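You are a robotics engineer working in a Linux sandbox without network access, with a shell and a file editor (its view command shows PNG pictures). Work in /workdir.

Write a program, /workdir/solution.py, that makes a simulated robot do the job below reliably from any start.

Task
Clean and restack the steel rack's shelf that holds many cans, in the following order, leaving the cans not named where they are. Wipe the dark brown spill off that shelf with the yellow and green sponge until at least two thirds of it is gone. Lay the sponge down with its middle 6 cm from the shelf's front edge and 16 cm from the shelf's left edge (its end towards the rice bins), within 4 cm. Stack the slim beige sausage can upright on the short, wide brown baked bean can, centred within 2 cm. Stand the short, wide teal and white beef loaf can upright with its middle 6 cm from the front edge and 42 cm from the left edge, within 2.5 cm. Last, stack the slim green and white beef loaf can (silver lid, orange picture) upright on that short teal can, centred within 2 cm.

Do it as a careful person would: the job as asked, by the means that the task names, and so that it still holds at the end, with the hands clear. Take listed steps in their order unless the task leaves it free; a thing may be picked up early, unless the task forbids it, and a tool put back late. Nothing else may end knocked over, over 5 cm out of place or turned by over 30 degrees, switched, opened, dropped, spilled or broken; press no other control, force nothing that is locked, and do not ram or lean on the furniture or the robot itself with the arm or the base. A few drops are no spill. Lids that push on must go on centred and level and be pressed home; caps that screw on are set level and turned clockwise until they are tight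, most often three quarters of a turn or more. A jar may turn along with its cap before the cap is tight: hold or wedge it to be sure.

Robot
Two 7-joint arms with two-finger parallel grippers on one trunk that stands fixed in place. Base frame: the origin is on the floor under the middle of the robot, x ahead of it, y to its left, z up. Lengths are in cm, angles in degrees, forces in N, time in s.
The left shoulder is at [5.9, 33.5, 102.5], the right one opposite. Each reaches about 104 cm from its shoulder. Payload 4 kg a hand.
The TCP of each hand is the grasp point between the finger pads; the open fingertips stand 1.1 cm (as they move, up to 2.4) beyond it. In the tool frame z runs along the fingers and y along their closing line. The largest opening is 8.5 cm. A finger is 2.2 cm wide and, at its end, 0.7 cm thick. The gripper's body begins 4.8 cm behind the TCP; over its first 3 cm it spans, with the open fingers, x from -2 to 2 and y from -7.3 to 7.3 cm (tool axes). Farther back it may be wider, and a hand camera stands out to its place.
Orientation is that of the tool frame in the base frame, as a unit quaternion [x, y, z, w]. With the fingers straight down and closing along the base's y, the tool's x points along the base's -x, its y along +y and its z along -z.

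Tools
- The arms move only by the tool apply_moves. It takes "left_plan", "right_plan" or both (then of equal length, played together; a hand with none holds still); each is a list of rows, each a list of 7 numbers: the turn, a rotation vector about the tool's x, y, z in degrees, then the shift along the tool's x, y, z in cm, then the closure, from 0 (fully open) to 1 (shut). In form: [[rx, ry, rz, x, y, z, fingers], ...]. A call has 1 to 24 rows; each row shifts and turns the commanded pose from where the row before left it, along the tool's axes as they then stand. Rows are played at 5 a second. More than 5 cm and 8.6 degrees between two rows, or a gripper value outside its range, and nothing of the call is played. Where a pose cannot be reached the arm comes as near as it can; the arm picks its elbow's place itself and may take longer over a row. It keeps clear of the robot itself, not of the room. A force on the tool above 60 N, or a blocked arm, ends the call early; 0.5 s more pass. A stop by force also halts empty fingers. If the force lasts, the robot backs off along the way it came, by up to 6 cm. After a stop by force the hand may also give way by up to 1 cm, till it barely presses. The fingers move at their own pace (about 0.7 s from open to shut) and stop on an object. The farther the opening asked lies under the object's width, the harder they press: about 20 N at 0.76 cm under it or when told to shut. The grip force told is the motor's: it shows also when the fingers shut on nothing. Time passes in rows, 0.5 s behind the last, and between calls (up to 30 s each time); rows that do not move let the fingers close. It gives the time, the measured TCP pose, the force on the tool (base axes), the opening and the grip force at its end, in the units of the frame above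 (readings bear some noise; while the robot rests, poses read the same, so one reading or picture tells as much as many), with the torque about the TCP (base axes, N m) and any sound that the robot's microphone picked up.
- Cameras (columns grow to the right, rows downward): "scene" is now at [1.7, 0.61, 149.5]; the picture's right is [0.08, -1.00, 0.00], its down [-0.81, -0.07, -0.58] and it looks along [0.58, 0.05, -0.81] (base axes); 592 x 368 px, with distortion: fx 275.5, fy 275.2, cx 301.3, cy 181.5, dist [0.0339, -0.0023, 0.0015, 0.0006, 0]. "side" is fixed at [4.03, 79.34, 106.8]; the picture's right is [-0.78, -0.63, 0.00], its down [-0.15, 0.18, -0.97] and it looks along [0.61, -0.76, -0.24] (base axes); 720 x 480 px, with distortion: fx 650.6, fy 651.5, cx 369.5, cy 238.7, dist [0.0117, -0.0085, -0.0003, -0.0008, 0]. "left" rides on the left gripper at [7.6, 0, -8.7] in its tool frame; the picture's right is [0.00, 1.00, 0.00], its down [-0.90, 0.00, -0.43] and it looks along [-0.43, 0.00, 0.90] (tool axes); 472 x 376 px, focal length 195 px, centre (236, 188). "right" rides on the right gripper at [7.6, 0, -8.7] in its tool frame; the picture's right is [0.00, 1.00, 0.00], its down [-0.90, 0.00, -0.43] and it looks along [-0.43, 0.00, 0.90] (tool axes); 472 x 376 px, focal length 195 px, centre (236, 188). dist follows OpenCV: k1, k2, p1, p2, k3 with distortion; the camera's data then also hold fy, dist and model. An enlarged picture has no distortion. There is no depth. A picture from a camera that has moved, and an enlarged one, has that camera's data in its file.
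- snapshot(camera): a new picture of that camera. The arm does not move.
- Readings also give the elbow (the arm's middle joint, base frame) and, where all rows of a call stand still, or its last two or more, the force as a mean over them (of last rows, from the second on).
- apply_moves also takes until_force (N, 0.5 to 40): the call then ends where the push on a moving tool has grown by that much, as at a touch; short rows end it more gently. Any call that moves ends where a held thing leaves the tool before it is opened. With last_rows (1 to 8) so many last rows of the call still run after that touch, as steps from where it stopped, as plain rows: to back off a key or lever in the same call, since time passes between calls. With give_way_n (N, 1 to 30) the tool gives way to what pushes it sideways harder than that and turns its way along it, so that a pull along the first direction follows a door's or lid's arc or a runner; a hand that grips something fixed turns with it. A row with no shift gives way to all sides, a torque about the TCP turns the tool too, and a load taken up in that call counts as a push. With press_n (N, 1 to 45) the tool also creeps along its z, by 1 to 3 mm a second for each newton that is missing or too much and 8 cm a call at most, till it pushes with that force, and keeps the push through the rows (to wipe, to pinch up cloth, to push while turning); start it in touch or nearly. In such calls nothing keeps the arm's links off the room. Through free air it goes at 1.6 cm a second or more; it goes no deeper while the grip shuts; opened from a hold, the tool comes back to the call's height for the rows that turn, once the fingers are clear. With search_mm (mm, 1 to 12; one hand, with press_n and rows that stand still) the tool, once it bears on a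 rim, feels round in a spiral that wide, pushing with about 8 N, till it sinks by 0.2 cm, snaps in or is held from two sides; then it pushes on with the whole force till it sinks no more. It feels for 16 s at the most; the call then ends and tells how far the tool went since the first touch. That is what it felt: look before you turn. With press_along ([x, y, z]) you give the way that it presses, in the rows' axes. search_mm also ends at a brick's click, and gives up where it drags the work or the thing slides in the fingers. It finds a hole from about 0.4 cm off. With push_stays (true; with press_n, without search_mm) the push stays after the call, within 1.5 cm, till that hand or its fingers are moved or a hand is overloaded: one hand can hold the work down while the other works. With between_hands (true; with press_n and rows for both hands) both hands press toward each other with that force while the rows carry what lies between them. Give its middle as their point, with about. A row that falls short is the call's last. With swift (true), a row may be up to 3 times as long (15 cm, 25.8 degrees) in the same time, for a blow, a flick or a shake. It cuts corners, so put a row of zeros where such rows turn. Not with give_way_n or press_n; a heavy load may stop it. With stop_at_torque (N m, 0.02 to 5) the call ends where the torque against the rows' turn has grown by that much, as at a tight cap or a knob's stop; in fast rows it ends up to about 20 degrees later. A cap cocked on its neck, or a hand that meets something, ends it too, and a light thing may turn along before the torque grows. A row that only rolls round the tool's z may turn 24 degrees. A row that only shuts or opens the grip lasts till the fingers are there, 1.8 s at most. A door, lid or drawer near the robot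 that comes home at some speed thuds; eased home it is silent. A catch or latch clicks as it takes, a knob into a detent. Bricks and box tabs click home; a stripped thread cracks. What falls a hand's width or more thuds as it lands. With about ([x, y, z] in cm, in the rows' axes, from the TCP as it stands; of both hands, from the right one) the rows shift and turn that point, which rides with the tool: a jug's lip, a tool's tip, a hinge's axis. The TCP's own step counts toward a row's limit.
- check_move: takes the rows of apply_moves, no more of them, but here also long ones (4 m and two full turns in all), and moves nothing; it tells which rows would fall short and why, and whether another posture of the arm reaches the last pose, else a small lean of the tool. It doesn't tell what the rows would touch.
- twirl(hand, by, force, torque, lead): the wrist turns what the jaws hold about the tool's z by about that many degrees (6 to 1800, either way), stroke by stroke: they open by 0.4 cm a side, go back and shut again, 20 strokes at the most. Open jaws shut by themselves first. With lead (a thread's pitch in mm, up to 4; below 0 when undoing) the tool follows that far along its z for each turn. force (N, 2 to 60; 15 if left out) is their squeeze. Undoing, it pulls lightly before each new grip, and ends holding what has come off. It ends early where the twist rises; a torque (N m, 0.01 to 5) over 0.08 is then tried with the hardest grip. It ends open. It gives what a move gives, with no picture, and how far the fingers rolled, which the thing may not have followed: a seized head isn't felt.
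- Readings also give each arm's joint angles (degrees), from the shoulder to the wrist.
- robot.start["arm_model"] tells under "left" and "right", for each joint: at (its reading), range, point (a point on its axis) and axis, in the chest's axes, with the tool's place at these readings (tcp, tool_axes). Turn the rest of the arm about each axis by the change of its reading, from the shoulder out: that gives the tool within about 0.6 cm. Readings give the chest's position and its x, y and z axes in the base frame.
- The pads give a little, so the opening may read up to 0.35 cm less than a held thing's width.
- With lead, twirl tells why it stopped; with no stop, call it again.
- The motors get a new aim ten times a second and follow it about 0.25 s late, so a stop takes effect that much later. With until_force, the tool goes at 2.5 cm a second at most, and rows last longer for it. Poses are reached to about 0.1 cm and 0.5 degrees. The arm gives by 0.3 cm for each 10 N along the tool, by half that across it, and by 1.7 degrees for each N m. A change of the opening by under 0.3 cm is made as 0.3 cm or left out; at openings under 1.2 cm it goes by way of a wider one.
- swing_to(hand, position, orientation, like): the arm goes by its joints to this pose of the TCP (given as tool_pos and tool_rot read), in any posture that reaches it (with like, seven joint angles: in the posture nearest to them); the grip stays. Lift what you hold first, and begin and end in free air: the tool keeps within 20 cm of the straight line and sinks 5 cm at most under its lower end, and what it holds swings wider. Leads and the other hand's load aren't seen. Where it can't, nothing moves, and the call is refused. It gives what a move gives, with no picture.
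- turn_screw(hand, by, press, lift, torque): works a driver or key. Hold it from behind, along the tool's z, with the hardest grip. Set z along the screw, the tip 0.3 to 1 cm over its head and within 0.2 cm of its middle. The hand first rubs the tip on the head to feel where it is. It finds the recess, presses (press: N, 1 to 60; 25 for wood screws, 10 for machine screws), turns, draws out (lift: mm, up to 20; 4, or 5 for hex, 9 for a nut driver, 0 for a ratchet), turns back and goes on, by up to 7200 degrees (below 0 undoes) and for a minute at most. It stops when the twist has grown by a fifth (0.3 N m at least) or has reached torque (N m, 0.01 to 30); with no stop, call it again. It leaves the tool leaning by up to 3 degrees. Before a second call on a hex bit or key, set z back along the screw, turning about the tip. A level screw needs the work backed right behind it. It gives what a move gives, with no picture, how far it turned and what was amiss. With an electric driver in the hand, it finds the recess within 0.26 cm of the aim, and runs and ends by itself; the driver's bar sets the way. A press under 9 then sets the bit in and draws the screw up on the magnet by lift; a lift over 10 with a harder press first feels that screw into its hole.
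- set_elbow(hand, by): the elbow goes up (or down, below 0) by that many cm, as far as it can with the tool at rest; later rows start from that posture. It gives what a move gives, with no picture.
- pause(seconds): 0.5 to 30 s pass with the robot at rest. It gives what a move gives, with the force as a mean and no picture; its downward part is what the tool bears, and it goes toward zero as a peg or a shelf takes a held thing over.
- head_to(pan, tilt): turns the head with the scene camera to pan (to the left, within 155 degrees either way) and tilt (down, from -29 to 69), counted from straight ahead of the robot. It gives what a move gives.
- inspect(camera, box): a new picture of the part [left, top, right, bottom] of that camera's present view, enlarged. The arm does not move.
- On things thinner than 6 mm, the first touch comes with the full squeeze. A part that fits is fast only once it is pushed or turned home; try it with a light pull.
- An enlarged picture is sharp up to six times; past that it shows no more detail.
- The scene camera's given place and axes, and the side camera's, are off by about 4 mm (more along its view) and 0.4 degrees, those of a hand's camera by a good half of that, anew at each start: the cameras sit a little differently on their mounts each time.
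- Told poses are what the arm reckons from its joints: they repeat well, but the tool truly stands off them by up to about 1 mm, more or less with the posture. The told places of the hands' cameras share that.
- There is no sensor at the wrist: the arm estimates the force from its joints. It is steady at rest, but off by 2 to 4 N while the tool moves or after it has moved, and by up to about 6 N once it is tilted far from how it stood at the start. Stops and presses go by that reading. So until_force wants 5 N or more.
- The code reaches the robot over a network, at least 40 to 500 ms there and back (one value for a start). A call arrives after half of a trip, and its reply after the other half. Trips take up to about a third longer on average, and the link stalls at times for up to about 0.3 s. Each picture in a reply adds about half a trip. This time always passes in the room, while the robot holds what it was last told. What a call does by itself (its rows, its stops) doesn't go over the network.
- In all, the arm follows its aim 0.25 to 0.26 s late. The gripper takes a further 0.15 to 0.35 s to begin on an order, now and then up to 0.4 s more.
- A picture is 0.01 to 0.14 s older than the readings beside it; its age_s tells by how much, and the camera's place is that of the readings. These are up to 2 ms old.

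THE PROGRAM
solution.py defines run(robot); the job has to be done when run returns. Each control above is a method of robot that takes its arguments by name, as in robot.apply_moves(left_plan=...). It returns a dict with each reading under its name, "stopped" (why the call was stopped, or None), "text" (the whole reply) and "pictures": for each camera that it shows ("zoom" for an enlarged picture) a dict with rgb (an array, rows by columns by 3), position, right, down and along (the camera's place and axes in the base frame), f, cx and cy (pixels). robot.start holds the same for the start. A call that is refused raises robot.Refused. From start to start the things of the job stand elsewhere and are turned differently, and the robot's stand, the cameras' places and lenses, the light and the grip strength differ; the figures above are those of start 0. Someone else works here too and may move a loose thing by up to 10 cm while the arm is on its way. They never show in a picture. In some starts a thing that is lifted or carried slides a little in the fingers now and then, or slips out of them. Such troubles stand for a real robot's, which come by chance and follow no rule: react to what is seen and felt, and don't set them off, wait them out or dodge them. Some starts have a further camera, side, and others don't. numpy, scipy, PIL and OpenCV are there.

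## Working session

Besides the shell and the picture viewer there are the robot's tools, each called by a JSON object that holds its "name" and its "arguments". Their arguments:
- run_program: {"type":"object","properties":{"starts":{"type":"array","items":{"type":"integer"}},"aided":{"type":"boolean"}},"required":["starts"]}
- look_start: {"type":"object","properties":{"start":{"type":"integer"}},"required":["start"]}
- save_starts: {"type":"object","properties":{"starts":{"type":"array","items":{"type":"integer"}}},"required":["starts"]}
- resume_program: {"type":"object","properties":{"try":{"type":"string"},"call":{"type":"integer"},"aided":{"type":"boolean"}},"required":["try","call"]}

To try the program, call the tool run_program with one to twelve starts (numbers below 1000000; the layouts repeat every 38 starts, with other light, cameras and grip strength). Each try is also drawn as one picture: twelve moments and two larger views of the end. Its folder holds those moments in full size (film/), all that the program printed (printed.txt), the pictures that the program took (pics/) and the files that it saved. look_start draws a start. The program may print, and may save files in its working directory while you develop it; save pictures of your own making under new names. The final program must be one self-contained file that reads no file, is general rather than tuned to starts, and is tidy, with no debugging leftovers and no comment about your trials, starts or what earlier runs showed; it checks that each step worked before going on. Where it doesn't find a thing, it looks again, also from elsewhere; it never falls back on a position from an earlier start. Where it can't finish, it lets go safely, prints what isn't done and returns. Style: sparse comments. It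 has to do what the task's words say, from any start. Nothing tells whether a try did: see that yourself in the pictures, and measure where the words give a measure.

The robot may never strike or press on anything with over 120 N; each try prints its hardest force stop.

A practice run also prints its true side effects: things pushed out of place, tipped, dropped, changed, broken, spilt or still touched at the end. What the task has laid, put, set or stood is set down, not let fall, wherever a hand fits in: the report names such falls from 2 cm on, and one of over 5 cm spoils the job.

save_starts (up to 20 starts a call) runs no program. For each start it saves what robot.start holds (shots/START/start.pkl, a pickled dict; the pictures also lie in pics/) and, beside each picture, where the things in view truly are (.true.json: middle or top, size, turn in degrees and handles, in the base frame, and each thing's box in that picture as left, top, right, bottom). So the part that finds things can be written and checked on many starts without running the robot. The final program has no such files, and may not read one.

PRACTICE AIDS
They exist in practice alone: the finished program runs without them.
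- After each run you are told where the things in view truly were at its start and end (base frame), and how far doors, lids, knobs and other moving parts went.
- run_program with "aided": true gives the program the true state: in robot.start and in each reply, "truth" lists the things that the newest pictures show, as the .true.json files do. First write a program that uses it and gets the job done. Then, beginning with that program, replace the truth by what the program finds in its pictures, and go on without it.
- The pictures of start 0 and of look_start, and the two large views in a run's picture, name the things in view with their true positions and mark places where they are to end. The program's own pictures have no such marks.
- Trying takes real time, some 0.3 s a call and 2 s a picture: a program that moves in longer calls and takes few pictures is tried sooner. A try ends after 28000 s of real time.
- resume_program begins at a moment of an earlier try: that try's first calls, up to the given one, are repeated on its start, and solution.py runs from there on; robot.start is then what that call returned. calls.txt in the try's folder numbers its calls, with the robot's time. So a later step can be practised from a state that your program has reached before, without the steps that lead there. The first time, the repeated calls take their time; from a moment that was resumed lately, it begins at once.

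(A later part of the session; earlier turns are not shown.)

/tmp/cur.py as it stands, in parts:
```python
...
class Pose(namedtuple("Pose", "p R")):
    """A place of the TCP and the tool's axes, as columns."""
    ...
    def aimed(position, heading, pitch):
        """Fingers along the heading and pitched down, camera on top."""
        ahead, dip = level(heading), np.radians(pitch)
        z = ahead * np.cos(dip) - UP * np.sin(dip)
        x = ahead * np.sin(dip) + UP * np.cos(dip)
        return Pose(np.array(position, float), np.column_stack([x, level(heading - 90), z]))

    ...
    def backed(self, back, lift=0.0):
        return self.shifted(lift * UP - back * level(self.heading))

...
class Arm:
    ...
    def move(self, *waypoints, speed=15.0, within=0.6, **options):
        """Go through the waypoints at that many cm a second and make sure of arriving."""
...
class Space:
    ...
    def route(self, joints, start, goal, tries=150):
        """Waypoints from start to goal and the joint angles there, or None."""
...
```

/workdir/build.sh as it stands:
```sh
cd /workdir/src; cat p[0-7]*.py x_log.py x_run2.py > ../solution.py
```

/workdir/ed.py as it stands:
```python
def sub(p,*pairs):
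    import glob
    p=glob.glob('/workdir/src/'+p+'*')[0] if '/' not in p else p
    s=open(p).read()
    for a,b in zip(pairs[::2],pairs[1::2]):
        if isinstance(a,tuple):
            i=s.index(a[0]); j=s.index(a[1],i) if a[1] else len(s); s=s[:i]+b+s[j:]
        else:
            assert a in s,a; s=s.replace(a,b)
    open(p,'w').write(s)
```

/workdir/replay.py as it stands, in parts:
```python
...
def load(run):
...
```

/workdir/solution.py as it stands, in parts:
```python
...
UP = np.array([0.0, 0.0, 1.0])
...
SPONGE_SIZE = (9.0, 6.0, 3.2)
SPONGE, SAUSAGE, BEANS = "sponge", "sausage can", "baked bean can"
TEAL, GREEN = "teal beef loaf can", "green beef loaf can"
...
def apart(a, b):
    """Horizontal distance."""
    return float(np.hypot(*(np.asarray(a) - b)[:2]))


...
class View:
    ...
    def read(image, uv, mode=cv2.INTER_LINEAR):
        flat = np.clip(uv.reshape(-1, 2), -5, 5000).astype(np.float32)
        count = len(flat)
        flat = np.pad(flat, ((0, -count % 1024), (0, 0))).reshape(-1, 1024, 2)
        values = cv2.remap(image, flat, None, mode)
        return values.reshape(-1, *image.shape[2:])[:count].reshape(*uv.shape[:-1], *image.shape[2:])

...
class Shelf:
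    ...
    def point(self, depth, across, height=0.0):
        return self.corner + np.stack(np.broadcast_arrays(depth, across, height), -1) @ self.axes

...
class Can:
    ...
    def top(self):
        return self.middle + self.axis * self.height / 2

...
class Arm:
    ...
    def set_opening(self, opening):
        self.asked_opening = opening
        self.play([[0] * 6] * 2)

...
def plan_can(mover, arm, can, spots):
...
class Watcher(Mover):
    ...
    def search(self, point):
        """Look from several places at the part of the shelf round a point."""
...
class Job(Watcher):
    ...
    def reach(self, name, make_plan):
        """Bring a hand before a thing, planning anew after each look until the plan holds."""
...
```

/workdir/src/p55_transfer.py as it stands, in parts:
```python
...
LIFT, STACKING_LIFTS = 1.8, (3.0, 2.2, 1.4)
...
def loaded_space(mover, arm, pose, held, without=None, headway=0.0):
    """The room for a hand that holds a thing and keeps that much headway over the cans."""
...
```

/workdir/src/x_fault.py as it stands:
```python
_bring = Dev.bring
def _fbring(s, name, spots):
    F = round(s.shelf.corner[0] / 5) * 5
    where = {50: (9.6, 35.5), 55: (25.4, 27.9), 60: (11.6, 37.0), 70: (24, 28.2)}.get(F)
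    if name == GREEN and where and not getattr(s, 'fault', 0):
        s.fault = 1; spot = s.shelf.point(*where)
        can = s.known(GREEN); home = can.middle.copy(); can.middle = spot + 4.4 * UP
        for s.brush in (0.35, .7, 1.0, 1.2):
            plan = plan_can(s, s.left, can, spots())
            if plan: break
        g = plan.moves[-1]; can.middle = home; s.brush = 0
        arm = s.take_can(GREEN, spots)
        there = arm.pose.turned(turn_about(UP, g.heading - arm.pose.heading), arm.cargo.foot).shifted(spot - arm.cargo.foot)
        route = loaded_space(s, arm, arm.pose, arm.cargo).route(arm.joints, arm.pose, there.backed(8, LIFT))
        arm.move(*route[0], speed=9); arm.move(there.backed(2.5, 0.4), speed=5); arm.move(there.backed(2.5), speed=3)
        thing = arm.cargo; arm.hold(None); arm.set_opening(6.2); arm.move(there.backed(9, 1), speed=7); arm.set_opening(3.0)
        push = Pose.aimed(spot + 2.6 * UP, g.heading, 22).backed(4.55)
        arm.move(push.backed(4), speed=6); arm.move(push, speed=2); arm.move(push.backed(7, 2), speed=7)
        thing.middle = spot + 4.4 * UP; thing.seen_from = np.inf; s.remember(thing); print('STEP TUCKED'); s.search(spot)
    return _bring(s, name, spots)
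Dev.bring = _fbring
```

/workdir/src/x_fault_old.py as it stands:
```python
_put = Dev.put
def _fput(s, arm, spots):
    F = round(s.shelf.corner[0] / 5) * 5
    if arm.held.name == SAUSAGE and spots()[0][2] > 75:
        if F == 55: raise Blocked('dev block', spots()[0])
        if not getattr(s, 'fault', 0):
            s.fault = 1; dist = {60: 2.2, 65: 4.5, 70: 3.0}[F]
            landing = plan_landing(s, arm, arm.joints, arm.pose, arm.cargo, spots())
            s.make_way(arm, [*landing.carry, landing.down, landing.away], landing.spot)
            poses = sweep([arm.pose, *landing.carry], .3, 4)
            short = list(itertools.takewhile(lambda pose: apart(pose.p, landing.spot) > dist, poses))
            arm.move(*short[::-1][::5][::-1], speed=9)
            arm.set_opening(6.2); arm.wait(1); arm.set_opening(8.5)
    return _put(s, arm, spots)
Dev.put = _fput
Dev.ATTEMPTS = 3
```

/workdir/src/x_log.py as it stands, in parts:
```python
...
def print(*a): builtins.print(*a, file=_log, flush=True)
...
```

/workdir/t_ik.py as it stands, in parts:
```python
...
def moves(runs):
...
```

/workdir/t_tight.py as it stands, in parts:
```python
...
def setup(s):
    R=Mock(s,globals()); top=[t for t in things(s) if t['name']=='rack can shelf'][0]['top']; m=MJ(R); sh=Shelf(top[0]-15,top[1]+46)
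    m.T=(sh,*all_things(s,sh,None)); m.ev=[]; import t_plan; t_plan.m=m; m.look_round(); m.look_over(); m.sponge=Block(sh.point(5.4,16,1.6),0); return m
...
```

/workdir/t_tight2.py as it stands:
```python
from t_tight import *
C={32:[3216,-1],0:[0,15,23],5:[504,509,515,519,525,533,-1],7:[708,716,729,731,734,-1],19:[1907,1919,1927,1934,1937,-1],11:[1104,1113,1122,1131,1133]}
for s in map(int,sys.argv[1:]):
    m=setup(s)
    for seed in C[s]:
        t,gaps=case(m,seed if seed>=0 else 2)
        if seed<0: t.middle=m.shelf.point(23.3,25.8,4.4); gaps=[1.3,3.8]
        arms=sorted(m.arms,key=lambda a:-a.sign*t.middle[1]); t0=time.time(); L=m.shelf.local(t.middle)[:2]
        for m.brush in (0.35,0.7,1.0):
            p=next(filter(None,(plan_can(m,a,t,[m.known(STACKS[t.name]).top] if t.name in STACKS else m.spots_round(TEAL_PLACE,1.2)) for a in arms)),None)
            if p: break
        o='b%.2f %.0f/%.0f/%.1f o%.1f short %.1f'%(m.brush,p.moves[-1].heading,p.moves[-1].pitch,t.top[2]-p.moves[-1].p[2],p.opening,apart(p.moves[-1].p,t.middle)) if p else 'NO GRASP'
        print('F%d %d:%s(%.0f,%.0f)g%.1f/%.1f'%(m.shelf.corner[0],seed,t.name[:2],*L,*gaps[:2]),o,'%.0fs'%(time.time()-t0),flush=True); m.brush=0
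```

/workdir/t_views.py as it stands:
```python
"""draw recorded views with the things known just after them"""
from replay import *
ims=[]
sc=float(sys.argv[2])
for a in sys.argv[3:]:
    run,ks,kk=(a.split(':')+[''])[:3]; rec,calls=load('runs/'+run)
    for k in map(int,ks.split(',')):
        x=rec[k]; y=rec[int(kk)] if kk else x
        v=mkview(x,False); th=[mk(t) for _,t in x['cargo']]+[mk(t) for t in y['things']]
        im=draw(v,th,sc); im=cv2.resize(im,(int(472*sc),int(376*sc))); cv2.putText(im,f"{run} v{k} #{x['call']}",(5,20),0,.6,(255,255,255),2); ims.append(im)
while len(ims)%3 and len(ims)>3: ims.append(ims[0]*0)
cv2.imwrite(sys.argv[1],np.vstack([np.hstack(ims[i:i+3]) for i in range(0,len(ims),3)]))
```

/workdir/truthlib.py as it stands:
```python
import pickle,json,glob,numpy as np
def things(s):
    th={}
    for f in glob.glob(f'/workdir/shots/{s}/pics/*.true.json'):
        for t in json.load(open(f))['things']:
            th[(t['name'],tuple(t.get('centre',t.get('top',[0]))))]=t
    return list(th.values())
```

```bash
cd /workdir && tail -5 runs/017_start3/log.txt | cut -c1-200; tail -5 runs/017_start21/log.txt | cut -c1-200; python ev.py runs/017_*; for s in 5010 16 17; do echo == $s; awk '/TUCKED|no free way to take the green/{f=1} f' runs/017_start$s/log.txt | grep -v "sponge " | sed "s/ q \[[^]]*\]//" | cut -c1-170 | grep -v "set_e" | head -48; done
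```

```text
  File "solution.py", line 1846, in _fbring
    arm.move(*route[0], speed=9); arm.move(there.backed(2.5, 0.4), speed=5); arm.move(there.backed(2.5), speed=3)
              ~~~~~^^^
TypeError: 'NoneType' object is not subscriptable

  File "solution.py", line 1846, in _fbring
    arm.move(*route[0], speed=9); arm.move(there.backed(2.5, 0.4), speed=5); arm.move(there.backed(2.5), speed=3)
              ~~~~~^^^
TypeError: 'NoneType' object is not subscriptable

017_start16 F55 S6:12 b.54/0.18 g.25/-0.00 s.41/0.01 t.21/0.00 W1/32 |sp |sa |te |TU S3:12 |gr #118!no free way to take the green beef loaf can |RO |gr #118!no free way to take the green beef loaf can |gr #118!no free way to take the green beef loaf can |RO |gr #118!no free way to take the green beef loaf can |gr #118!no free way to take the green beef loaf can |RO |gr #118!no free way to take the green beef loaf can |gr |LL S4:12
017_start17 F70 S6:12 b.59/0.12 g.27/-0.00 s.47/0.02 t.37/0.00 W1/33 |sp |sa |te |TU S3:12 |gr #120!no free way to take the green beef loaf can |RO |gr #120!no free way to take the green beef loaf can |gr #122!no free way to take the green beef loaf can |RO |gr #122!no free way to take the green beef loaf can |gr |LL S4:12
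017_start21 F50 S6:12 b.56/0.17 g.24/-0.00 s.42/0.03 t.24/0.00 W1/31 |sp |sa |te
017_start3 F60 S6:12 b.49/0.16 g.27/-0.00 s.42/0.02 t.29/0.00 W1/32 |sp |sa |te #102 v34 GONE 'green beef loaf can', [15.2, 31.0, 4.4] S3:12
017_start5010 F65 S6:12 b.58/0.15 g.26/-0.00 s.48/0.03 t.42/0.00 W1/33 |sp |sa #60H1.12[ 0.2 -0.1 -1.7]e[-0.  -0.   0.1] #63H1.15[ 0.6 -0.2 -1.7]e[ 0.2 -0.2 -0. ] #66H1.05[ 0.6 -0.2 -1.7]e[ 0.1 -0.1  0.1] #69H1.1[ 0.5  0.1 -2.3]e[ 0.1 -0.1  0.1] |te |gr |LL S4:12
== 5010
== 16
STEP TUCKED
  #112 246s(3) apply l 9 [49.4 16.8 82.1] 12 35 F [3.3, -0.1, 1.0] 3.0 0.1  
      true move small beef loaf can [72.  14.2 76.6] -> [80.5 16.9 76.6] 0
  #115 250s(2) apply l 3 [49.4  8.8 82.2] 0 35 F [1.8, 0.6, 1.0] 3.0 0.1  
  #118 254s(2) apply l 3 [49.4  0.8 82.2] 0 35 F [1.7, -0.2, -1.1] 3.0 0.1  
    STOCK 3 views 12 cans; shelf [54.9 44.8 72.2] 0.05 baked 0.51/0.14 [-0.1 -0.4  0. ] sausa 0.40/0.01 [ 0. -0.  0.] teal  0.21/0.00 [0.  0.1 0. ] green 0.22/-0.00 [-0. 
STEP green beef loaf can
    TROUBLE no free way to take the green beef loaf can
STEP ROOM
STEP green beef loaf can
    TROUBLE no free way to take the green beef loaf can
STEP green beef loaf can
    TROUBLE no free way to take the green beef loaf can
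STEP ROOM
STEP green beef loaf can
    TROUBLE no free way to take the green beef loaf can
STEP green beef loaf can
    TROUBLE no free way to take the green beef loaf can
STEP ROOM
STEP green beef loaf can
    TROUBLE no free way to take the green beef loaf can
STEP green beef loaf can
  #120 267s(11) apply r 4 [ 56.9 -11.2  85.2] 60 26 F [0.9, 0.9, -1.3] 8.53 0.1  
  #122 271s(3) apply l 9 [71.2 18.1 78.8] -8 13 F [-0.4, -0.5, -0.7] 6.01 0.0  
    glance l 41  gr [-0.3 -0.1]
  #125 276s(4) apply l 7 [78.9 17.  76.6] -8 13 F [0.4, 0.6, 0.2] 6.01 0.0  
    glance l 42  gr [-0.1 -0. ]
  #127 279s(4) apply l 2 [78.8 17.  76.7] -8 13 F [1.1, 0.5, 0.2] 5.36 26.8  
  #129 281s(2) apply l 2 [78.8 17.  78.5] -8 13 F [-0.1, -0.4, -2.4] 5.36 26.5  
      true move small beef loaf can [80.5 16.8 76.6] -> [80.5 16.8 78.4] 0
    held fit 1.55 foot moved [ 0.01  0.02 -0.03] axis [0.01 0.   1.  ] err [-0. -0. -0.] -> [-0.   0.  -0.1]
    glance r 45  te [0.  0.1]
  #132 288s(7) apply l 15 [61.4 10.9 87.5] -11 13 F [1.0, -0.4, -2.2] 5.36 26.4  
      true move small beef loaf can [80.5 16.8 78.4] -> [63.  10.6 87.4] 0
    held fit 1.17 foot moved [ 0.02  0.05 -0.02] axis [0. 0. 1.] err [-0.  -0.1  0. ] -> [ 0. -0. -0.]
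    glance r 47  te [0.  0.1]
  #135 292s(3) apply l 5 [59.3  3.1 87.5] -11 13 F [-0.2, -0.3, -1.2] 5.36 26.9  
      true move small beef loaf can [63.  10.6 87.4] -> [60.9  2.8 87.4] 0
    held fit 1.13 foot moved [ 0.1   0.   -0.07] axis [0. 0. 1.] err [-0. -0. -0.] -> [ 0.1 -0.  -0.1]
    glance r 49  te [0.  0.1]
  #138 295s(2) apply l 1 [59.3  3.1 87.6] -11 13 F [-0.3, -0.1, -0.1] 5.36 27.3  
  #139 300s(8) apply l 22 [59.3  3.2 84.5] -11 12 F [0.0, 0.1, -0.3] 5.36 26.4 stopped in row 20 (left hand): the force on the tool changed by as much as was asked; the c
  #140 302s(3) apply l 2 [59.2  3.2 84.5] -11 12 F [0.4, 0.0, 1.1] 8.48 0.1  
  #141 304s(2) apply l 6 [51.8  4.8 84.5] -11 13 F [1.3, 0.1, 0.3] 8.48 0.1  
      true move small beef loaf can [60.9  2.8 87.3] -> [60.9  2.8 84.4] 0
    glance l 50  te [0.  0.1] gr [0. 0.]
STEP LL
  #143 312s(7) apply r 24 [ 48.7 -22.7  85.5] -24 32 F [0.0, -1.1, -1.2] 8.53 0.1  
== 17
STEP TUCKED
  #116 241s(3) apply l 6 [64.5 30.  82.2] 0 35 F [-2.5, -2.2, 2.1] 3.0 0.0  
      true move small beef loaf can [87.  19.3 76.6] -> [94.2 21.9 76.6] 0
  #118 244s(2) apply l 3 [64.6 22.2 82.2] 1 35 F [-2.6, -0.1, 3.6] 3.0 0.0  
  #120 246s(3) apply l 3 [64.5 14.  82.2] 0 35 F [-1.7, -0.8, 3.5] 3.0 0.0  
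    STOCK 3 views 12 cans; shelf [70.05 50.1  72.2 ] -0.08 baked 0.59/0.11 [-0.1  0.2  0. ] sausa 0.46/0.03 [-0.1  0.1  0. ] teal  0.32/0.00 [-0.1 -0.   0. ] green 0.25/-
STEP green beef loaf can
    TROUBLE no free way to take the green beef loaf can
STEP ROOM
STEP green beef loaf can
    TROUBLE no free way to take the green beef loaf can
STEP green beef loaf can
  #122 253s(5) apply l 7 [85.3 23.2 78.6] -8 27 F [-1.9, -3.2, 3.7] 6.32 0.0  
    glance l 39  gr [-0.  -0.1]
    TROUBLE no free way to take the green beef loaf can
STEP ROOM
STEP green beef loaf can
    TROUBLE no free way to take the green beef loaf can
STEP green beef loaf can
  #124 258s(4) apply l 4 [86.4 23.5 78.8] -12 13 F [-4.3, -2.4, 2.0] 6.32 0.1  
    glance l 40  gr [ 0.  -0.1]
  #126 262s(4) apply l 7 [94.2 21.8 76.7] -12 13 F [-4.3, -1.9, 4.1] 6.28 0.1  
      true move soy sauce sardine can [93.5 15.  76.6] -> [94.2 14.4 76.6] 0
    glance l 41  gr [ 0.  -0.1]
  #128 266s(5) apply l 2 [94.2 21.7 76.7] -12 13 F [-4.7, -0.8, 4.2] 5.32 33.5  
  #130 267s(2) apply l 2 [94.1 21.7 78.5] -12 13 F [-2.7, -2.5, 2.2] 5.32 32.8  
      true move small beef loaf can [94.2 21.8 76.6] -> [94.1 21.8 78.3] 0
    held fit 1.59 foot moved [ 0.03  0.02 -0.04] axis [ 0. -0.  1.] err [ 0.  -0.1  0. ] -> [ 0.1 -0.1 -0. ]
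    glance r 44  
  #133 273s(5) apply l 11 [79.3 15.5 86.9] -12 13 F [-1.9, -2.2, -0.3] 5.32 33.7  
      true move small beef loaf can [94.1 21.8 78.3] -> [79.3 15.6 86.7] 0
    held fit 1.25 foot moved [-0.01  0.05 -0.12] axis [ 0.01 -0.    1.  ] err [ 0.  -0.1  0. ] -> [ 0.1 -0.  -0.1]
    glance r 46  
  #136 277s(3) apply l 6 [76.   8.1 87.7] -12 12 F [-3.9, -2.2, 2.1] 5.32 33.5  
      true move small beef loaf can [79.3 15.6 86.7] -> [75.9  8.2 87.5] 1
    held fit 1.24 foot moved [-0.07  0.04 -0.13] axis [0. 0. 1.] err [ 0.1 -0.1  0.1] -> [ 0.1 -0.  -0.1]
    glance r 48  
  #139 280s(2) apply l 1 [76.   8.  87.7] -12 12 F [-3.5, -2.6, 2.2] 5.32 33.3  
  #140 285s(7) apply l 21 [76.   8.  84.6] -12 12 F [-2.2, -1.8, 5.0] 5.32 33.9 stopped in row 19 (left hand): the force on the tool changed by as much as was asked; the 
  #141 286s(2) apply l 2 [76.   8.  84.6] -12 12 F [-2.3, -1.6, 4.8] 8.52 0.1  
  #142 288s(2) apply l 6 [68.4  9.6 84.6] -12 12 F [-4.0, -1.0, 4.5] 8.52 0.1  
      true move small beef loaf can [75.9  8.2 87.6] -> [76.   8.1 84.4] 0
    glance l 49  te [-0.1 -0. ] gr [-0. -0.]
STEP LL
  #144 292s(3) apply r 10 [64.5 -9.9 82.2] 0 35 F [-1.3, -0.9, -1.2] 8.52 0.1  
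  #146 295s(2) apply r 3 [ 64.4 -17.8  82.2] 0 35 F [-1.2, 1.3, -0.3] 8.52 0.0  
  #148 297s(2) apply l 4 [64.5 18.2 82.1] 0 35 F [-2.8, -0.2, 2.7] 8.52 0.0  
  #151 301s(2) apply l 3 [64.5 26.1 82.2] 0 35 F [-3.3, -2.5, 2.5] 8.52 0.1  
```

```bash
cd /workdir && python - <<'E'
import pickle,numpy as np
R=pickle.load(open('runs/017_start17/rec.pkl','rb'))
for i,r in enumerate(R):
    if i<33 or i>45: continue
    T=[(t['name'][:5],t['centre'][:2],t.get('yaw',t.get('turn'))) for t in r['truth'] or [] if 'sardine' in t['name'] and 10<t['centre'][1]<33]
    B=[t['middle'][:2].round(1).tolist() for t in r['things'] if t['middle'][0]>91 and 10<t['middle'][1]<33]
    print(i,r['call'],T,'|',B)
E
python t_views.py v/a.png 1 017_start17:39,40,41,42 017_start16:41,42
```

```text
33 101 [('soy s', [93.5, 15.0], -53.0), ('brine', [93.0, 30.9], -41.0)] | [[92.9, 30.9], [94.0, 15.3]]
34 103 [('soy s', [93.5, 15.0], -53.0), ('brine', [93.0, 30.9], -41.0)] | [[93.1, 30.8], [93.4, 14.9]]
35 105 [('soy s', [93.5, 15.0], -53.0), ('brine', [93.0, 30.9], -41.0)] | [[93.1, 30.9], [93.4, 14.9]]
36 117 [('brine', [93.0, 30.9], -41.0), ('soy s', [93.5, 15.0], -53.0)] | [[93.1, 30.9], [93.4, 14.9], [94.0, 21.9]]
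37 119 [('brine', [93.0, 30.9], -41.0), ('soy s', [93.5, 15.0], -53.0)] | [[93.1, 30.9], [93.4, 14.9], [94.0, 21.9]]
38 121 [('soy s', [93.5, 15.0], -53.0), ('brine', [93.0, 30.9], -41.0)] | [[93.1, 30.9], [93.4, 14.9], [94.0, 21.9]]
39 123 [('brine', [93.0, 30.9], -41.0), ('soy s', [93.5, 15.0], -53.0)] | [[93.1, 30.9], [93.4, 14.9], [94.3, 21.8]]
40 125 [('brine', [93.0, 30.9], -41.0), ('soy s', [93.5, 15.0], -53.0)] | [[93.0, 30.8], [93.5, 15.1], [94.2, 21.8]]
41 127 [('soy s', [94.2, 14.4], -63.0), ('brine', [93.6, 31.1], -34.0)] | [[93.1, 30.8], [93.5, 15.1], [94.2, 21.8]]
42 129 [('soy s', [94.2, 14.4], -63.0), ('brine', [93.6, 31.1], -34.0)] | [[93.1, 30.8], [94.2, 14.5]]
43 131 [('soy s', [94.2, 14.4], -63.0), ('brine', [93.6, 31.1], -34.0)] | [[93.1, 30.8], [94.2, 14.5]]
44 132 [('soy s', [94.2, 14.4], -63.0), ('brine', [93.6, 31.1], -34.0)] | [[93.1, 30.8], [94.2, 14.5]]
45 134 [('soy s', [94.2, 14.4], -63.0), ('brine', [93.6, 31.1], -34.0)] | [[93.1, 30.8], [94.2, 14.5]]
```

View /workdir/v/a.png

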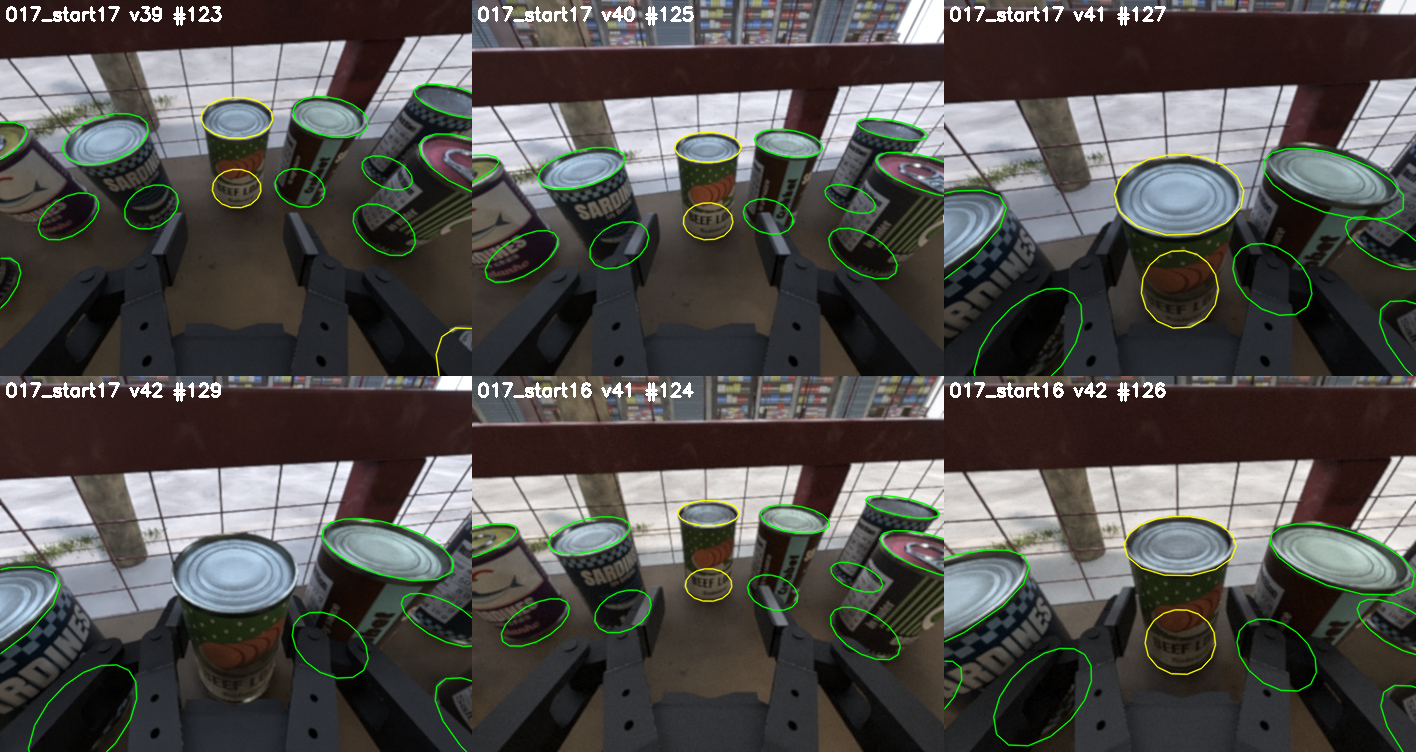

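```bash
cd /workdir && python - <<'E'
from ed import sub
sub('p55','plays, shorts = (1.0 - 0.4 * mover.brush,), (0, 0.9 + 0.5 * mover.brush)','plays, shorts = ((0.65,), (0.8, 1.35)) if mover.brush else ((1.0,), (0, 0.9))')
sub('x_fault',('        route = loaded_space','        thing = arm.cargo'),'''        s.brush = .5; route = next(filter(None, (loaded_space(s, arm, arm.pose, arm.cargo).route(arm.joints, arm.pose, there.backed(b, LIFT)) for b in (8, 6, 4.5, 3.5)))); s.brush = 0
        arm.move(*route[0], speed=9); arm.move(there.backed(2.5, 0.4), speed=5); arm.move(there.backed(2.5), speed=3)
''','        g = plan.moves[-1];','        g = plan.moves[-1]; g = Pose.aimed(g.p, max(g.heading, -48), g.pitch);')
E
export OMP_NUM_THREADS=1; (python t_tight2.py 32 0 5 > /tmp/a.txt 2>&1 &  python t_tight2.py 7 19 11 > /tmp/b.txt 2>&1; wait); cat /tmp/a.txt /tmp/b.txt
```

```text
F65 3216:sa(17,70)g0.7/1.5 b0.70 -52/27/3.5 o6.1 short 1.4 2s
F65 -1:gr(23,26)g1.3/3.8 b0.35 20/13/4.3 o6.1 short 1.4 1s
F60 0:sa(16,69)g1.5/2.8 b0.70 -12/13/4.3 o6.1 short 1.4 2s
F60 15:sa(18,68)g1.8/2.5 NO GRASP 4s
F60 23:gr(12,37)g1.2/1.8 b0.70 -52/13/4.3 o6.1 short 0.8 3s
F70 504:sa(16,69)g1.6/2.7 b0.70 -8/13/4.3 o6.1 short 1.4 2s
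F70 509:gr(12,37)g1.5/1.9 b0.35 -52/13/4.3 o6.1 short 0.8 1s
F70 515:gr(24,26)g1.4/3.8 b0.70 8/13/4.3 o6.1 short 0.8 1s
F70 519:sa(17,69)g1.6/2.3 NO GRASP 3s
F70 525:sa(20,68)g1.1/2.5 NO GRASP 3s
F70 533:gr(12,36)g1.8/2.1 b0.35 -48/13/4.3 o6.1 short 0.8 1s
F70 -1:gr(23,26)g1.3/3.8 b0.35 20/13/4.3 o6.1 short 1.4 1s
F55 708:sa(19,70)g0.5/1.5 b0.35 -32/13/2.7 o6.1 short 1.4 6s
F55 716:gr(11,37)g1.2/2.3 b0.70 -48/13/4.3 o6.1 short 0.8 3s
F55 729:sa(20,65)g1.2/3.9 b0.70 16/13/1.9 o6.1 short 1.4 2s
F55 731:gr(26,28)g2.0/3.8 b1.00 -8/13/4.3 o6.1 short 1.4 4s
F55 734:gr(11,36)g1.9/2.8 b0.35 -44/13/4.3 o6.1 short 0.8 1s
F55 -1:gr(23,26)g1.3/3.8 b0.35 20/13/4.3 o6.1 short 1.4 1s
F70 1907:gr(12,38)g0.6/1.4 b0.70 -60/13/4.3 o6.1 short 0.8 2s
F70 1919:gr(11,37)g0.9/2.1 b1.00 -52/20/4.3 o6.1 short 0.8 4s
F70 1927:te(22,80)g0.6/1.0 b0.70 8/20/4.3 o7.7 short 1.4 1s
F70 1934:gr(24,28)g1.6/3.5 b0.35 -4/13/4.3 o6.1 short 0.8 1s
F70 1937:gr(25,29)g0.7/4.6 NO GRASP 2s
F70 -1:gr(23,26)g1.3/3.8 b0.35 20/13/4.3 o6.1 short 1.4 1s
F50 1104:sa(17,69)g1.4/2.2 NO GRASP 5s
F50 1113:sa(21,67)g1.4/1.7 NO GRASP 5s
F50 1122:sa(17,70)g1.4/1.8 NO GRASP 5s
F50 1131:sa(19,69)g0.7/2.4 NO GRASP 5s
F50 1133:gr(9,36)g1.0/4.4 b0.35 -56/20/4.3 o6.1 short 1.4 2sTraceback (most recent call last):
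  File "<stdin>", line 3, in <module>
  File "/workdir/ed.py", line 7, in sub
    i=s.index(a[0]); j=s.index(a[1],i) if a[1] else len(s); s=s[:i]+b+s[j:]
ValueError: substring not found
```

```bash
cd /workdir && mv src/x_fault_old.py src/old_fault.txt && python - <<'E'
from ed import sub
sub('x_fault',('        route = loaded_space','        thing = arm.cargo'),'''        s.brush = .5; route = next(filter(None, (loaded_space(s, arm, arm.pose, arm.cargo).route(arm.joints, arm.pose, there.backed(b, LIFT)) for b in (8, 6, 4.5, 3.5)))); s.brush = 0
        arm.move(*route[0], speed=9); arm.move(there.backed(2.5, 0.4), speed=5); arm.move(there.backed(2.5), speed=3)
''','        g = plan.moves[-1];','        g = plan.moves[-1]; g = Pose.aimed(g.p, max(g.heading, -48), g.pitch);',
'    return _bring(s, name, spots)','''    if name == SAUSAGE and F == 65 and not getattr(s, 'fault', 0):
        s.fault = 1; spot = s.shelf.point(17.7, 68.6)
        arm, can, plan = s.reach(name, lambda arm, can: plan_can(s, arm, can, spots()))
        way = spot - can.foot; h = np.degrees(np.arctan2(way[1], way[0])); n = apart(spot, can.foot)
        push = Pose.aimed(spot + 2.6 * UP, h, 22).backed(4.55); arm.set_opening(3.0)
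        arm.move(push.backed(n + 2, 2), push.backed(n + 1), speed=6); arm.move(push, speed=2); arm.move(push.backed(9, 2), speed=7)
        can.middle = spot + 4.4 * UP; can.seen_from = np.inf; print('STEP TUCKED'); s.search(spot)
    return _bring(s, name, spots)''')
from truthlib import things
for s in [1, 4, 14, 18, 23, 24, 25, 28, 32, 33, 34, 35, 36]:
    T={t['name']:t for t in things(s)}; top=T['rack can shelf']['top']; b=T.get('baked bean can')
    if b: print(s, round(b['centre'][0]-top[0]+15,1), round(top[1]+46-b['centre'][1],1), end='; ')
E
sh build.sh; cat src/x_fault.py >> solution.py; python -c "import ast;ast.parse(open('/workdir/solution.py').read())"
```

```text
1 16.3 57.7; 4 15.9 55.9; 14 15.9 60.2; 18 16.0 60.2; 23 16.4 57.7; 24 16.0 60.2; 25 15.2 57.3; 28 16.1 58.1; 32 14.4 56.3; 33 14.7 57.5; 34 18.0 58.9; 35 16.0 60.2; 36 14.4 59.2; 
```

{"name": "run_program", "arguments": {"starts": [3,21,28,17], "aided": true}}

```text
start 3: the program ran to its end; ended at 345 s after 163 calls; force stops 0; side effects: none; picture: runs/018_start3/film.png
truly, at the start (base frame, cm): sponge middle [66.3, 41.0, 73.8]; rack can shelf top [75.1, 4.0, 72.2], turned -90.0 degrees; sausage can middle [71.3, -19.8, 76.6], turned -54.0 degrees; baked bean can middle [76.9, -7.3, 75.9], turned 53.0 degrees; family size beef loaf can middle [74.6, -26.7, 76.1], turned -116.0 degrees; small beef loaf can middle [75.2, 18.9, 76.6], turned -14.0 degrees; tomato mackerel can middle [81.6, 0.8, 110.8], turned -85.0 degrees; mixed pea can middle [83.7, -23.2, 76.6], turned -68.0 degrees; green pea can middle [77.4, 8.6, 76.6], turned -61.0 degrees; tomato sardine can middle [76.8, 43.5, 76.6], turned 21.0 degrees
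truly, at the end (base frame, cm): sponge middle [65.3, 33.8, 73.8]; rack can shelf top [75.1, 4.0, 72.2], turned -90.0 degrees; sausage can middle [76.7, -7.3, 84.1], turned -19.0 degrees; baked bean can middle [76.9, -7.3, 75.9], turned 53.0 degrees; family size beef loaf can middle [65.9, 7.8, 76.1], turned -100.0 degrees; small beef loaf can middle [65.8, 7.8, 84.4], turned -43.0 degrees; green pea can middle [77.4, 8.6, 76.6], turned -61.0 degrees; tuna can middle [84.3, -36.7, 75.1], turned -121.0 degrees; soy sauce sardine can middle [83.5, 15.0, 76.6], turned -53.0 degrees; mixed pea can middle [83.7, -23.2, 76.6], turned -68.0 degrees; brine sardine can middle [84.2, 4.0, 76.6], turned -49.0 degrees; stick broom middle [78.4, -47.3, 49.5], turned -99.0 degrees; brine sardine can middle [83.0, 30.9, 76.6], turned -41.0 degrees; tomato sardine can middle [76.8, 43.5, 76.6], turned 21.0 degrees; stick broom middle [84.2, -49.6, 49.5], turned -90.0 degrees; chilli sardine can middle [83.4, 39.1, 76.6], turned -83.0 degrees
truly, parts that move: red rice glass lid turns from 0 (shut) to 122 (open) degrees: -0 at the start, -0 to -0 on the way, -0 at the end

start 21: the program ran to its end; ended at 207 s after 109 calls; force stops 0; side effects: beef loaf can is still touched; picture: runs/018_start21/film.png
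truly, at the start (base frame, cm): sponge middle [55.0, 19.9, 73.8]; rack can shelf top [65.1, 4.1, 72.2], turned -90.0 degrees; sausage can middle [61.3, -19.8, 76.6], turned -54.0 degrees; baked bean can middle [67.2, -7.4, 75.9], turned 2.0 degrees; family size beef loaf can middle [64.6, -26.7, 76.1], turned -116.0 degrees; small beef loaf can middle [67.0, 19.5, 76.6], turned -82.0 degrees; tomato mackerel can middle [71.6, 0.8, 110.8], turned -85.0 degrees; radio volume knob middle [62.1, 17.8, 143.8], turned to 0.0 degrees (shut 0.0, open 270.0); radio tuning knob middle [62.1, 13.1, 143.8], turned to 0.0 degrees (shut 0.0, open 270.0); mixed pea can middle [73.7, -23.2, 76.6], turned -68.0 degrees; green pea can middle [67.4, 8.7, 76.6], turned -61.0 degrees; radio middle [67.2, 23.0, 147.8], turned -90.0 degrees; brine sardine can middle [74.2, 4.0, 76.6], turned -49.0 degrees; instant noodle cup middle [67.0, -10.0, 142.3], turned -98.0 degrees
truly, at the end (base frame, cm): sponge middle [55.2, 33.3, 73.8]; rack can shelf top [65.1, 4.1, 72.2], turned -90.0 degrees; sausage can middle [67.2, -7.4, 84.1], turned -15.0 degrees; baked bean can middle [67.2, -7.4, 75.9], turned 2.0 degrees; family size beef loaf can middle [56.1, 7.8, 76.1], turned -97.0 degrees; small beef loaf can middle [67.0, 19.4, 78.4], turned -82.0 degrees; soy sauce sardine can middle [73.5, 15.1, 76.6], turned -53.0 degrees; green pea can middle [67.4, 8.7, 76.6], turned -61.0 degrees; brine sardine can middle [73.0, 30.9, 76.6], turned -41.0 degrees; brine sardine can middle [74.2, 4.0, 76.6], turned -49.0 degrees; chilli sardine can middle [73.4, 39.1, 76.6], turned -83.0 degrees; tomato sardine can middle [66.8, 43.6, 76.6], turned 21.0 degrees; mixed pea can middle [73.7, -23.2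, 76.6], turned -68.0 degrees; cane vinegar pouch middle [52.8, -3.6, 47.5], turned -90.0 degrees; cooking oil bag middle [64.2, 20.1, 41.8], turned -90.0 degrees; soy sauce pouch middle [53.0, -13.2, 47.7], turned -90.0 degrees
truly, parts that move: radio volume knob turns from 0 (shut) to 270 (open) degrees: 0 at the start, 0 to 0 on the way, 0 at the end; radio tuning knob turns from 0 (shut) to 270 (open) degrees: 0 at the start, 0 to 0 on the way, 0 at the end; red rice glass lid turns from 0 (shut) to 122 (open) degrees: -0 at the start, -0 to -0 on the way, -0 at the end
EXC StopIteration()

start 28: the program ran to its end; ended at 284 s after 167 calls; force stops 0; side effects: none; picture: runs/018_start28/film.png
truly, at the start (base frame, cm): sponge middle [69.2, 28.8, 73.8]; rack can shelf top [80.0, -1.0, 72.2], turned -90.0 degrees; sausage can middle [76.3, -24.8, 76.6], turned -54.0 degrees; baked bean can middle [81.1, -13.1, 75.9], turned 38.0 degrees; family size beef loaf can middle [79.6, -31.7, 76.1], turned -116.0 degrees; small beef loaf can middle [82.0, 14.5, 76.6], turned -82.0 degrees
truly, at the end (base frame, cm): sponge middle [70.4, 29.3, 73.8]; rack can shelf top [80.0, -1.0, 72.2], turned -90.0 degrees; sausage can middle [81.0, -13.0, 84.1], turned -31.0 degrees; baked bean can middle [81.1, -13.1, 75.9], turned 38.0 degrees; family size beef loaf can middle [71.0, 3.1, 76.1], turned -57.0 degrees; small beef loaf can middle [70.9, 3.0, 84.4], turned -82.0 degrees; tomato sardine can middle [81.8, 38.5, 76.6], turned 21.0 degrees; green pea can middle [82.4, 3.6, 76.6], turned -61.0 degrees; brine sardine can middle [88.0, 25.9, 76.6], turned -41.0 degrees; mixed pea can middle [88.7, -28.2, 76.6], turned -68.0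 degrees; soy sauce sardine can middle [88.5, 10.0, 76.6], turned -53.0 degrees; chilli sardine can middle [88.4, 34.1, 76.6], turned -83.0 degrees; tuna can middle [89.3, -41.7, 75.1], turned -121.0 degrees; vermicelli pack middle [67.8, 38.5, 50.1], turned 0.0 degrees; brine sardine can middle [89.2, -1.0, 76.6], turned -49.0 degrees; ketchup pouch middle [71.6, -27.5, 46.8], turned -85.0 degrees
truly, parts that move: scoop well glass lid turns from 0 (shut) to 122 (open) degrees: -0 at the start, -0 to -0 on the way, -0 at the end; red rice glass lid turns from 0 (shut) to 122 (open) degrees: -0 at the start, -0 to -0 on the way, -0 at the end

start 17: the program ran to its end; ended at 507 s after 262 calls; force stops 0; side effects: beef loaf can tipped; picture: runs/018_start17/film.png
truly, at the start (base frame, cm): sponge middle [78.6, 31.5, 73.8]; rack can shelf top [85.1, 4.0, 72.2], turned -90.0 degrees; sausage can middle [81.3, -19.8, 76.6], turned -54.0 degrees; baked bean can middle [86.3, -5.5, 75.9], turned -113.0 degrees; family size beef loaf can middle [84.6, -26.7, 76.1], turned -116.0 degrees; small beef loaf can middle [87.0, 19.5, 76.6], turned -82.0 degrees; tomato sardine can middle [86.8, 43.5, 76.6], turned 21.0 degrees
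truly, at the end (base frame, cm): sponge middle [75.3, 34.0, 73.8]; rack can shelf top [85.1, 4.0, 72.2], turned -90.0 degrees; sausage can middle [86.5, -5.6, 84.1], turned -15.0 degrees; baked bean can middle [86.3, -5.5, 75.9], turned -113.0 degrees; family size beef loaf can middle [76.1, 7.9, 76.1], turned -98.0 degrees; small beef loaf can middle [84.3, 20.9, 74.9], turned -66.0 degrees; tomato sardine can middle [86.8, 43.5, 76.6], turned 21.0 degrees; green pea can middle [87.4, 8.6, 76.6], turned -61.0 degrees; brine sardine can middle [93.0, 30.9, 76.6], turned -41.0 degrees; mixed pea can middle [93.7, -23.2, 76.6], turned -68.0 degrees; soy sauce sardine can middle [93.5, 15.0, 76.6], turned -53.0 degrees; chilli sardine can middle [93.4, 39.1, 76.6], turned -83.0 degrees; tuna can middle [94.3, -36.7, 75.1], turned -121.0 degrees; soy sauce pouch middle [73.0, -13.2, 47.7], turned -90.0 degrees; brine sardine can middle [94.2, 4.0, 76.6], turned -49.0 degrees; vermicelli pack middle [72.8, 43.5, 50.1], turned 0.0 degrees
truly, parts that move: scoop well glass lid turns from 0 (shut) to 122 (open) degrees: -0 at the start, -0 to -0 on the way, -0 at the end; red rice glass lid turns from 0 (shut) to 122 (open) degrees: -0 at the start, -0 to -0 on the way, -0 at the end
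Stopped: the green beef loaf can was not found. Not done: stack the green beef loaf can on the teal beef loaf can.
```

```bash
cd /workdir && python ev.py runs/018_* | sed 's/no free way to take the/NW/g' | cut -c1-900; tail -4 runs/018_start21/log.txt | cut -c1-120; awk '/STEP teal/{f=1} f' runs/018_start17/log.txt | grep -v "sponge " | sed "s/ q \[[^]]*\]//" | cut -c1-150 | grep -v "set_e" | sed -n 22,72p
```

```text
018_start17 F70 S6:12 b.59/0.13 g.28/-0.00 s.48/0.02 t.36/0.00 W1/33 |sp |sa |te #90H1.19[-0.2 -0.1 -1.8]e[-0.   0.1  0.1] #101 v33 GONE 'green beef loaf can', [17.1, 30.7, 4.4] S3:11bst S3:11bst S3:11bst S3:11bst #125!the green beef loaf can was not found |gr S3:11bst S3:11bst S3:11bst #144!the green beef loaf can was not found |gr S3:11bst S3:11bst S3:11bst #162!the green beef loaf can was not found |gr S3:11bst S3:11bst S3:11bst #181!the green beef loaf can was not found |gr S3:11bst S3:11bst S3:11bst #200!the green beef loaf can was not found |gr S3:11bst S3:11bst S3:11bst #219!the green beef loaf can was not found |gr S3:11bst S3:11bst S3:11bst #238!the green beef loaf can was not found |gr S3:11bst S3:11bst S3:11bst #257!the green beef loaf can was not found #257!the green beef loaf can was not found
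018_start21 F50 S6:12 b.55/0.19 g.23/-0.00 s.41/0.03 t.22/0.00 W1/30 |sp |sa |te
018_start28 F65 S6:12 b.39/0.12 g.25/-0.00 s.40/0.00 t.36/0.00 W1/32 |sp |TU S3:12 |sa #62!NW sausage can |RO |sa #76H1.41[-0. -0. -0.]e[ 0.3 -0.7 -0.1] #79H1.29[-0.   0.   0.1]e[ 0.6 -0.4  0.1] |sa #93H1.28[ 0.2  0.  -1.8]e[0.  0.1 0. ] #96H1.3[ 0.2 -0.  -1.8]e[-0.   0.1  0.1] #99H1.24[ 0.2  0.1 -1.8]e[-0.1  0.1  0.1] #102H1.24[ 0.3  0.  -1.8]e[0.1 0.  0. ] |te #111 v41 GONE 'teal beef loaf can', [14.7, 76.7, 3.9] S3:12 |gr |LL S4:12
018_start3 F60 S6:12 b.49/0.15 g.27/-0.00 s.44/0.02 t.30/0.00 W1/32 |sp |sa |te #102 v34 GONE 'green beef loaf can', [15.0, 31.2, 4.4] S3:12 |TU S3:12 |gr #135!NW green beef loaf can |RO |gr #135!NW green beef loaf can |gr #135!NW green beef loaf can |RO |gr #135!NW green beef loaf can |gr |LL S4:12
    s.brush = .5; route = next(filter(None, (loaded_space(s, arm, arm.pose, arm.cargo).route(arm.joints, arm.pose, there
                          ~~~~^^^^^^^^^^^^^^^^^^^^^^^^^^^^^^^^^^^^^^^^^^^^^^^^^^^^^^^^^^^^^^^^^^^^^^^^^^^^^^^^^^^^^^^^^^
StopIteration

    glance r 32  te [-0.1  0.1]
  #100 216s(4) apply r 8 [68.  -6.  82.3] 36 18 F [-1.2, 0.2, -1.8] 8.52 0.1  
  #101 218s(2) apply l 6 [79.2 20.9 78.7] -12 13 F [-5.4, -1.4, 5.7] 8.52 1.2  
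      true move small beef loaf can [87.  19.5 76.6] -> [80.7 19.  77.3] 35
    glance l 33 GONE [('green beef loaf can', [17.1, 30.7, 4.4])] gr [6.4 0.3] te [-0.1  0.1]
  #103 222s(3) apply l 5 [64.7 30.1 82.2] 0 35 F [-2.1, -0.8, 4.3] 8.48 0.1  
      true move small beef loaf can [80.7 19.  77.3] -> [84.3 20.9 74.9] 90
  #105 225s(2) apply l 4 [64.4 18.2 82.2] 0 35 F [-1.7, -2.7, 3.2] 8.48 0.0  
  #107 227s(2) apply l 3 [64.5 10.  82.3] 0 35 F [-1.5, -1.9, 2.2] 8.48 0.0  
    STOCK 3 views 11 cans; shelf [70.05 50.05 72.2 ] -0.08 baked 0.57/0.11 [0.3 0.4 0. ] sausa 0.45/0.00 [0.  0.2 0. ] teal  0.29/0.00 [-0.1  0.1  0. 
  #109 233s(4) apply l 8 [64.6 37.9 82.1] 0 35 F [-2.1, -1.9, 2.1] 8.48 0.1  
  #111 236s(2) apply l 3 [64.5 30.1 82.2] 0 35 F [-1.1, -2.3, 2.8] 8.48 0.1  
  #113 239s(2) apply l 3 [64.5 22.1 82.2] 0 35 F [-3.0, -2.3, 3.4] 8.48 0.2  
    STOCK 3 views 11 cans; shelf [70.05 50.05 72.2 ] -0.08 baked 0.57/0.10 [0.3 0.4 0. ] sausa 0.44/0.00 [0.  0.2 0. ] teal  0.32/0.00 [-0.1  0.1  0. 
  #116 246s(3) apply l 14 [68.1 26.  82.2] -48 26 F [-1.2, -1.6, 2.2] 8.48 0.0  
  #118 249s(3) apply l 10 [61.  10.1 82.3] -24 26 F [-1.4, -2.4, 3.3] 8.48 0.2  
    STOCK 3 views 11 cans; shelf [70.05 50.05 72.2 ] -0.08 baked 0.57/0.10 [0.3 0.4 0. ] sausa 0.44/0.00 [0.  0.2 0. ] teal  0.30/0.00 [-0.1  0.1  0. 
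  #120 255s(4) apply r 7 [ 64.5 -29.9  82. ] 0 35 F [-1.0, -0.9, -0.1] 8.52 0.1  
  #122 257s(2) apply r 3 [ 64.5 -22.   82.1] 0 35 F [0.4, -1.2, -0.2] 8.52 0.1  
  #124 261s(3) apply r 5 [64.4 -6.  82.2] 0 35 F [-1.3, 0.4, 0.4] 8.52 0.1  
    STOCK 3 views 11 cans; shelf [70.05 50.05 72.2 ] -0.08 baked 0.59/0.10 [0.3 0.4 0. ] sausa 0.46/0.00 [0.  0.2 0. ] teal  0.33/0.00 [-0.1  0.1  0. 
    TROUBLE the green beef loaf can was not found
STEP green beef loaf can
  #127 268s(4) apply l 8 [64.4 38.  82.3] 0 34 F [-2.5, -2.0, 2.8] 8.48 0.1  
  #129 271s(2) apply l 3 [64.5 30.2 82.2] 0 35 F [-2.4, -1.0, 2.7] 8.48 0.1  
  #131 273s(2) apply l 3 [64.4 22.  82.2] 0 35 F [-3.8, -1.0, 3.5] 8.48 0.1  
    STOCK 3 views 11 cans; shelf [70.05 50.05 72.2 ] -0.08 baked 0.59/0.10 [0.3 0.4 0. ] sausa 0.46/0.00 [0.  0.2 0. ] teal  0.33/0.00 [-0.1  0.1  0. 
  #134 280s(3) apply l 14 [68.  26.1 82.2] -48 26 F [-1.4, -0.8, 2.8] 8.48 0.0  
  #137 286s(3) apply l 10 [61.  10.  82.3] -24 26 F [-1.8, 0.5, 1.4] 8.48 0.1  
    STOCK 3 views 11 cans; shelf [70.05 50.05 72.2 ] -0.08 baked 0.59/0.10 [0.3 0.4 0. ] sausa 0.45/0.00 [0.  0.2 0. ] teal  0.32/0.00 [-0.1  0.1  0. 
  #140 292s(3) apply r 7 [ 64.4 -29.8  82.2] 0 35 F [0.9, 0.3, -0.1] 8.52 0.1  
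  #142 295s(1) apply r 3 [ 64.5 -22.   82.1] 0 35 F [-1.1, -1.4, 0.6] 8.52 0.1  
  #144 298s(2) apply r 5 [64.4 -5.8 82.3] 0 35 F [-0.9, -1.7, 2.0] 8.52 0.1  
    STOCK 3 views 11 cans; shelf [70.05 50.05 72.2 ] -0.08 baked 0.60/0.10 [0.3 0.4 0. ] sausa 0.47/0.00 [0.  0.2 0. ] teal  0.33/0.00 [-0.1  0.1  0. 
    TROUBLE the green beef loaf can was not found
STEP green beef loaf can
  #146 303s(4) apply l 8 [64.5 38.1 82.2] 0 35 F [-2.6, -1.2, 3.1] 8.48 0.1  
  #148 306s(1) apply l 3 [64.5 30.1 82.1] 0 35 F [-2.5, -1.4, 2.6] 8.48 0.1  
  #150 308s(1) apply l 3 [64.5 22.1 82.3] 0 35 F [-1.7, -0.7, 2.7] 8.48 0.1  
    STOCK 3 views 11 cans; shelf [70.05 50.05 72.2 ] -0.08 baked 0.60/0.09 [0.3 0.4 0. ] sausa 0.46/0.00 [0.  0.2 0. ] teal  0.34/0.00 [-0.1  0.1  0. 
  #153 315s(3) apply l 14 [68.  26.1 82.1] -48 26 F [-0.7, -0.8, -0.7] 8.48 0.0  
  #155 319s(3) apply l 10 [61.  10.  82.3] -24 26 F [-4.6, -0.7, 2.0] 8.48 0.1  
    STOCK 3 views 11 cans; shelf [70.05 50.05 72.2 ] -0.08 baked 0.59/0.10 [0.3 0.4 0. ] sausa 0.46/0.00 [0.  0.2 0. ] teal  0.32/0.00 [-0.1  0.1  0. 
  #158 325s(3) apply r 7 [ 64.5 -30.   82.3] 0 35 F [0.2, -0.3, -0.6] 8.52 0.0  
  #160 327s(2) apply r 3 [ 64.6 -22.   82.2] 0 35 F [-0.7, -2.1, 0.5] 8.52 0.0  
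  #162 330s(2) apply r 5 [64.4 -5.9 82.3] 0 35 F [-1.5, -1.0, 0.1] 8.52 0.0  
    STOCK 3 views 11 cans; shelf [70.05 50.05 72.2 ] -0.08 baked 0.61/0.09 [0.3 0.4 0. ] sausa 0.47/0.00 [0.  0.2 0. ] teal  0.33/0.00 [-0.1  0.1  0. 
    TROUBLE the green beef loaf can was not found
STEP green beef loaf can
  #164 335s(4) apply l 8 [64.5 38.1 82.2] 0 35 F [-2.8, -1.6, 3.2] 8.48 0.2  
  #166 337s(2) apply l 3 [64.5 30.  82.2] 0 35 F [-2.7, -2.8, 2.5] 8.48 0.0  
```

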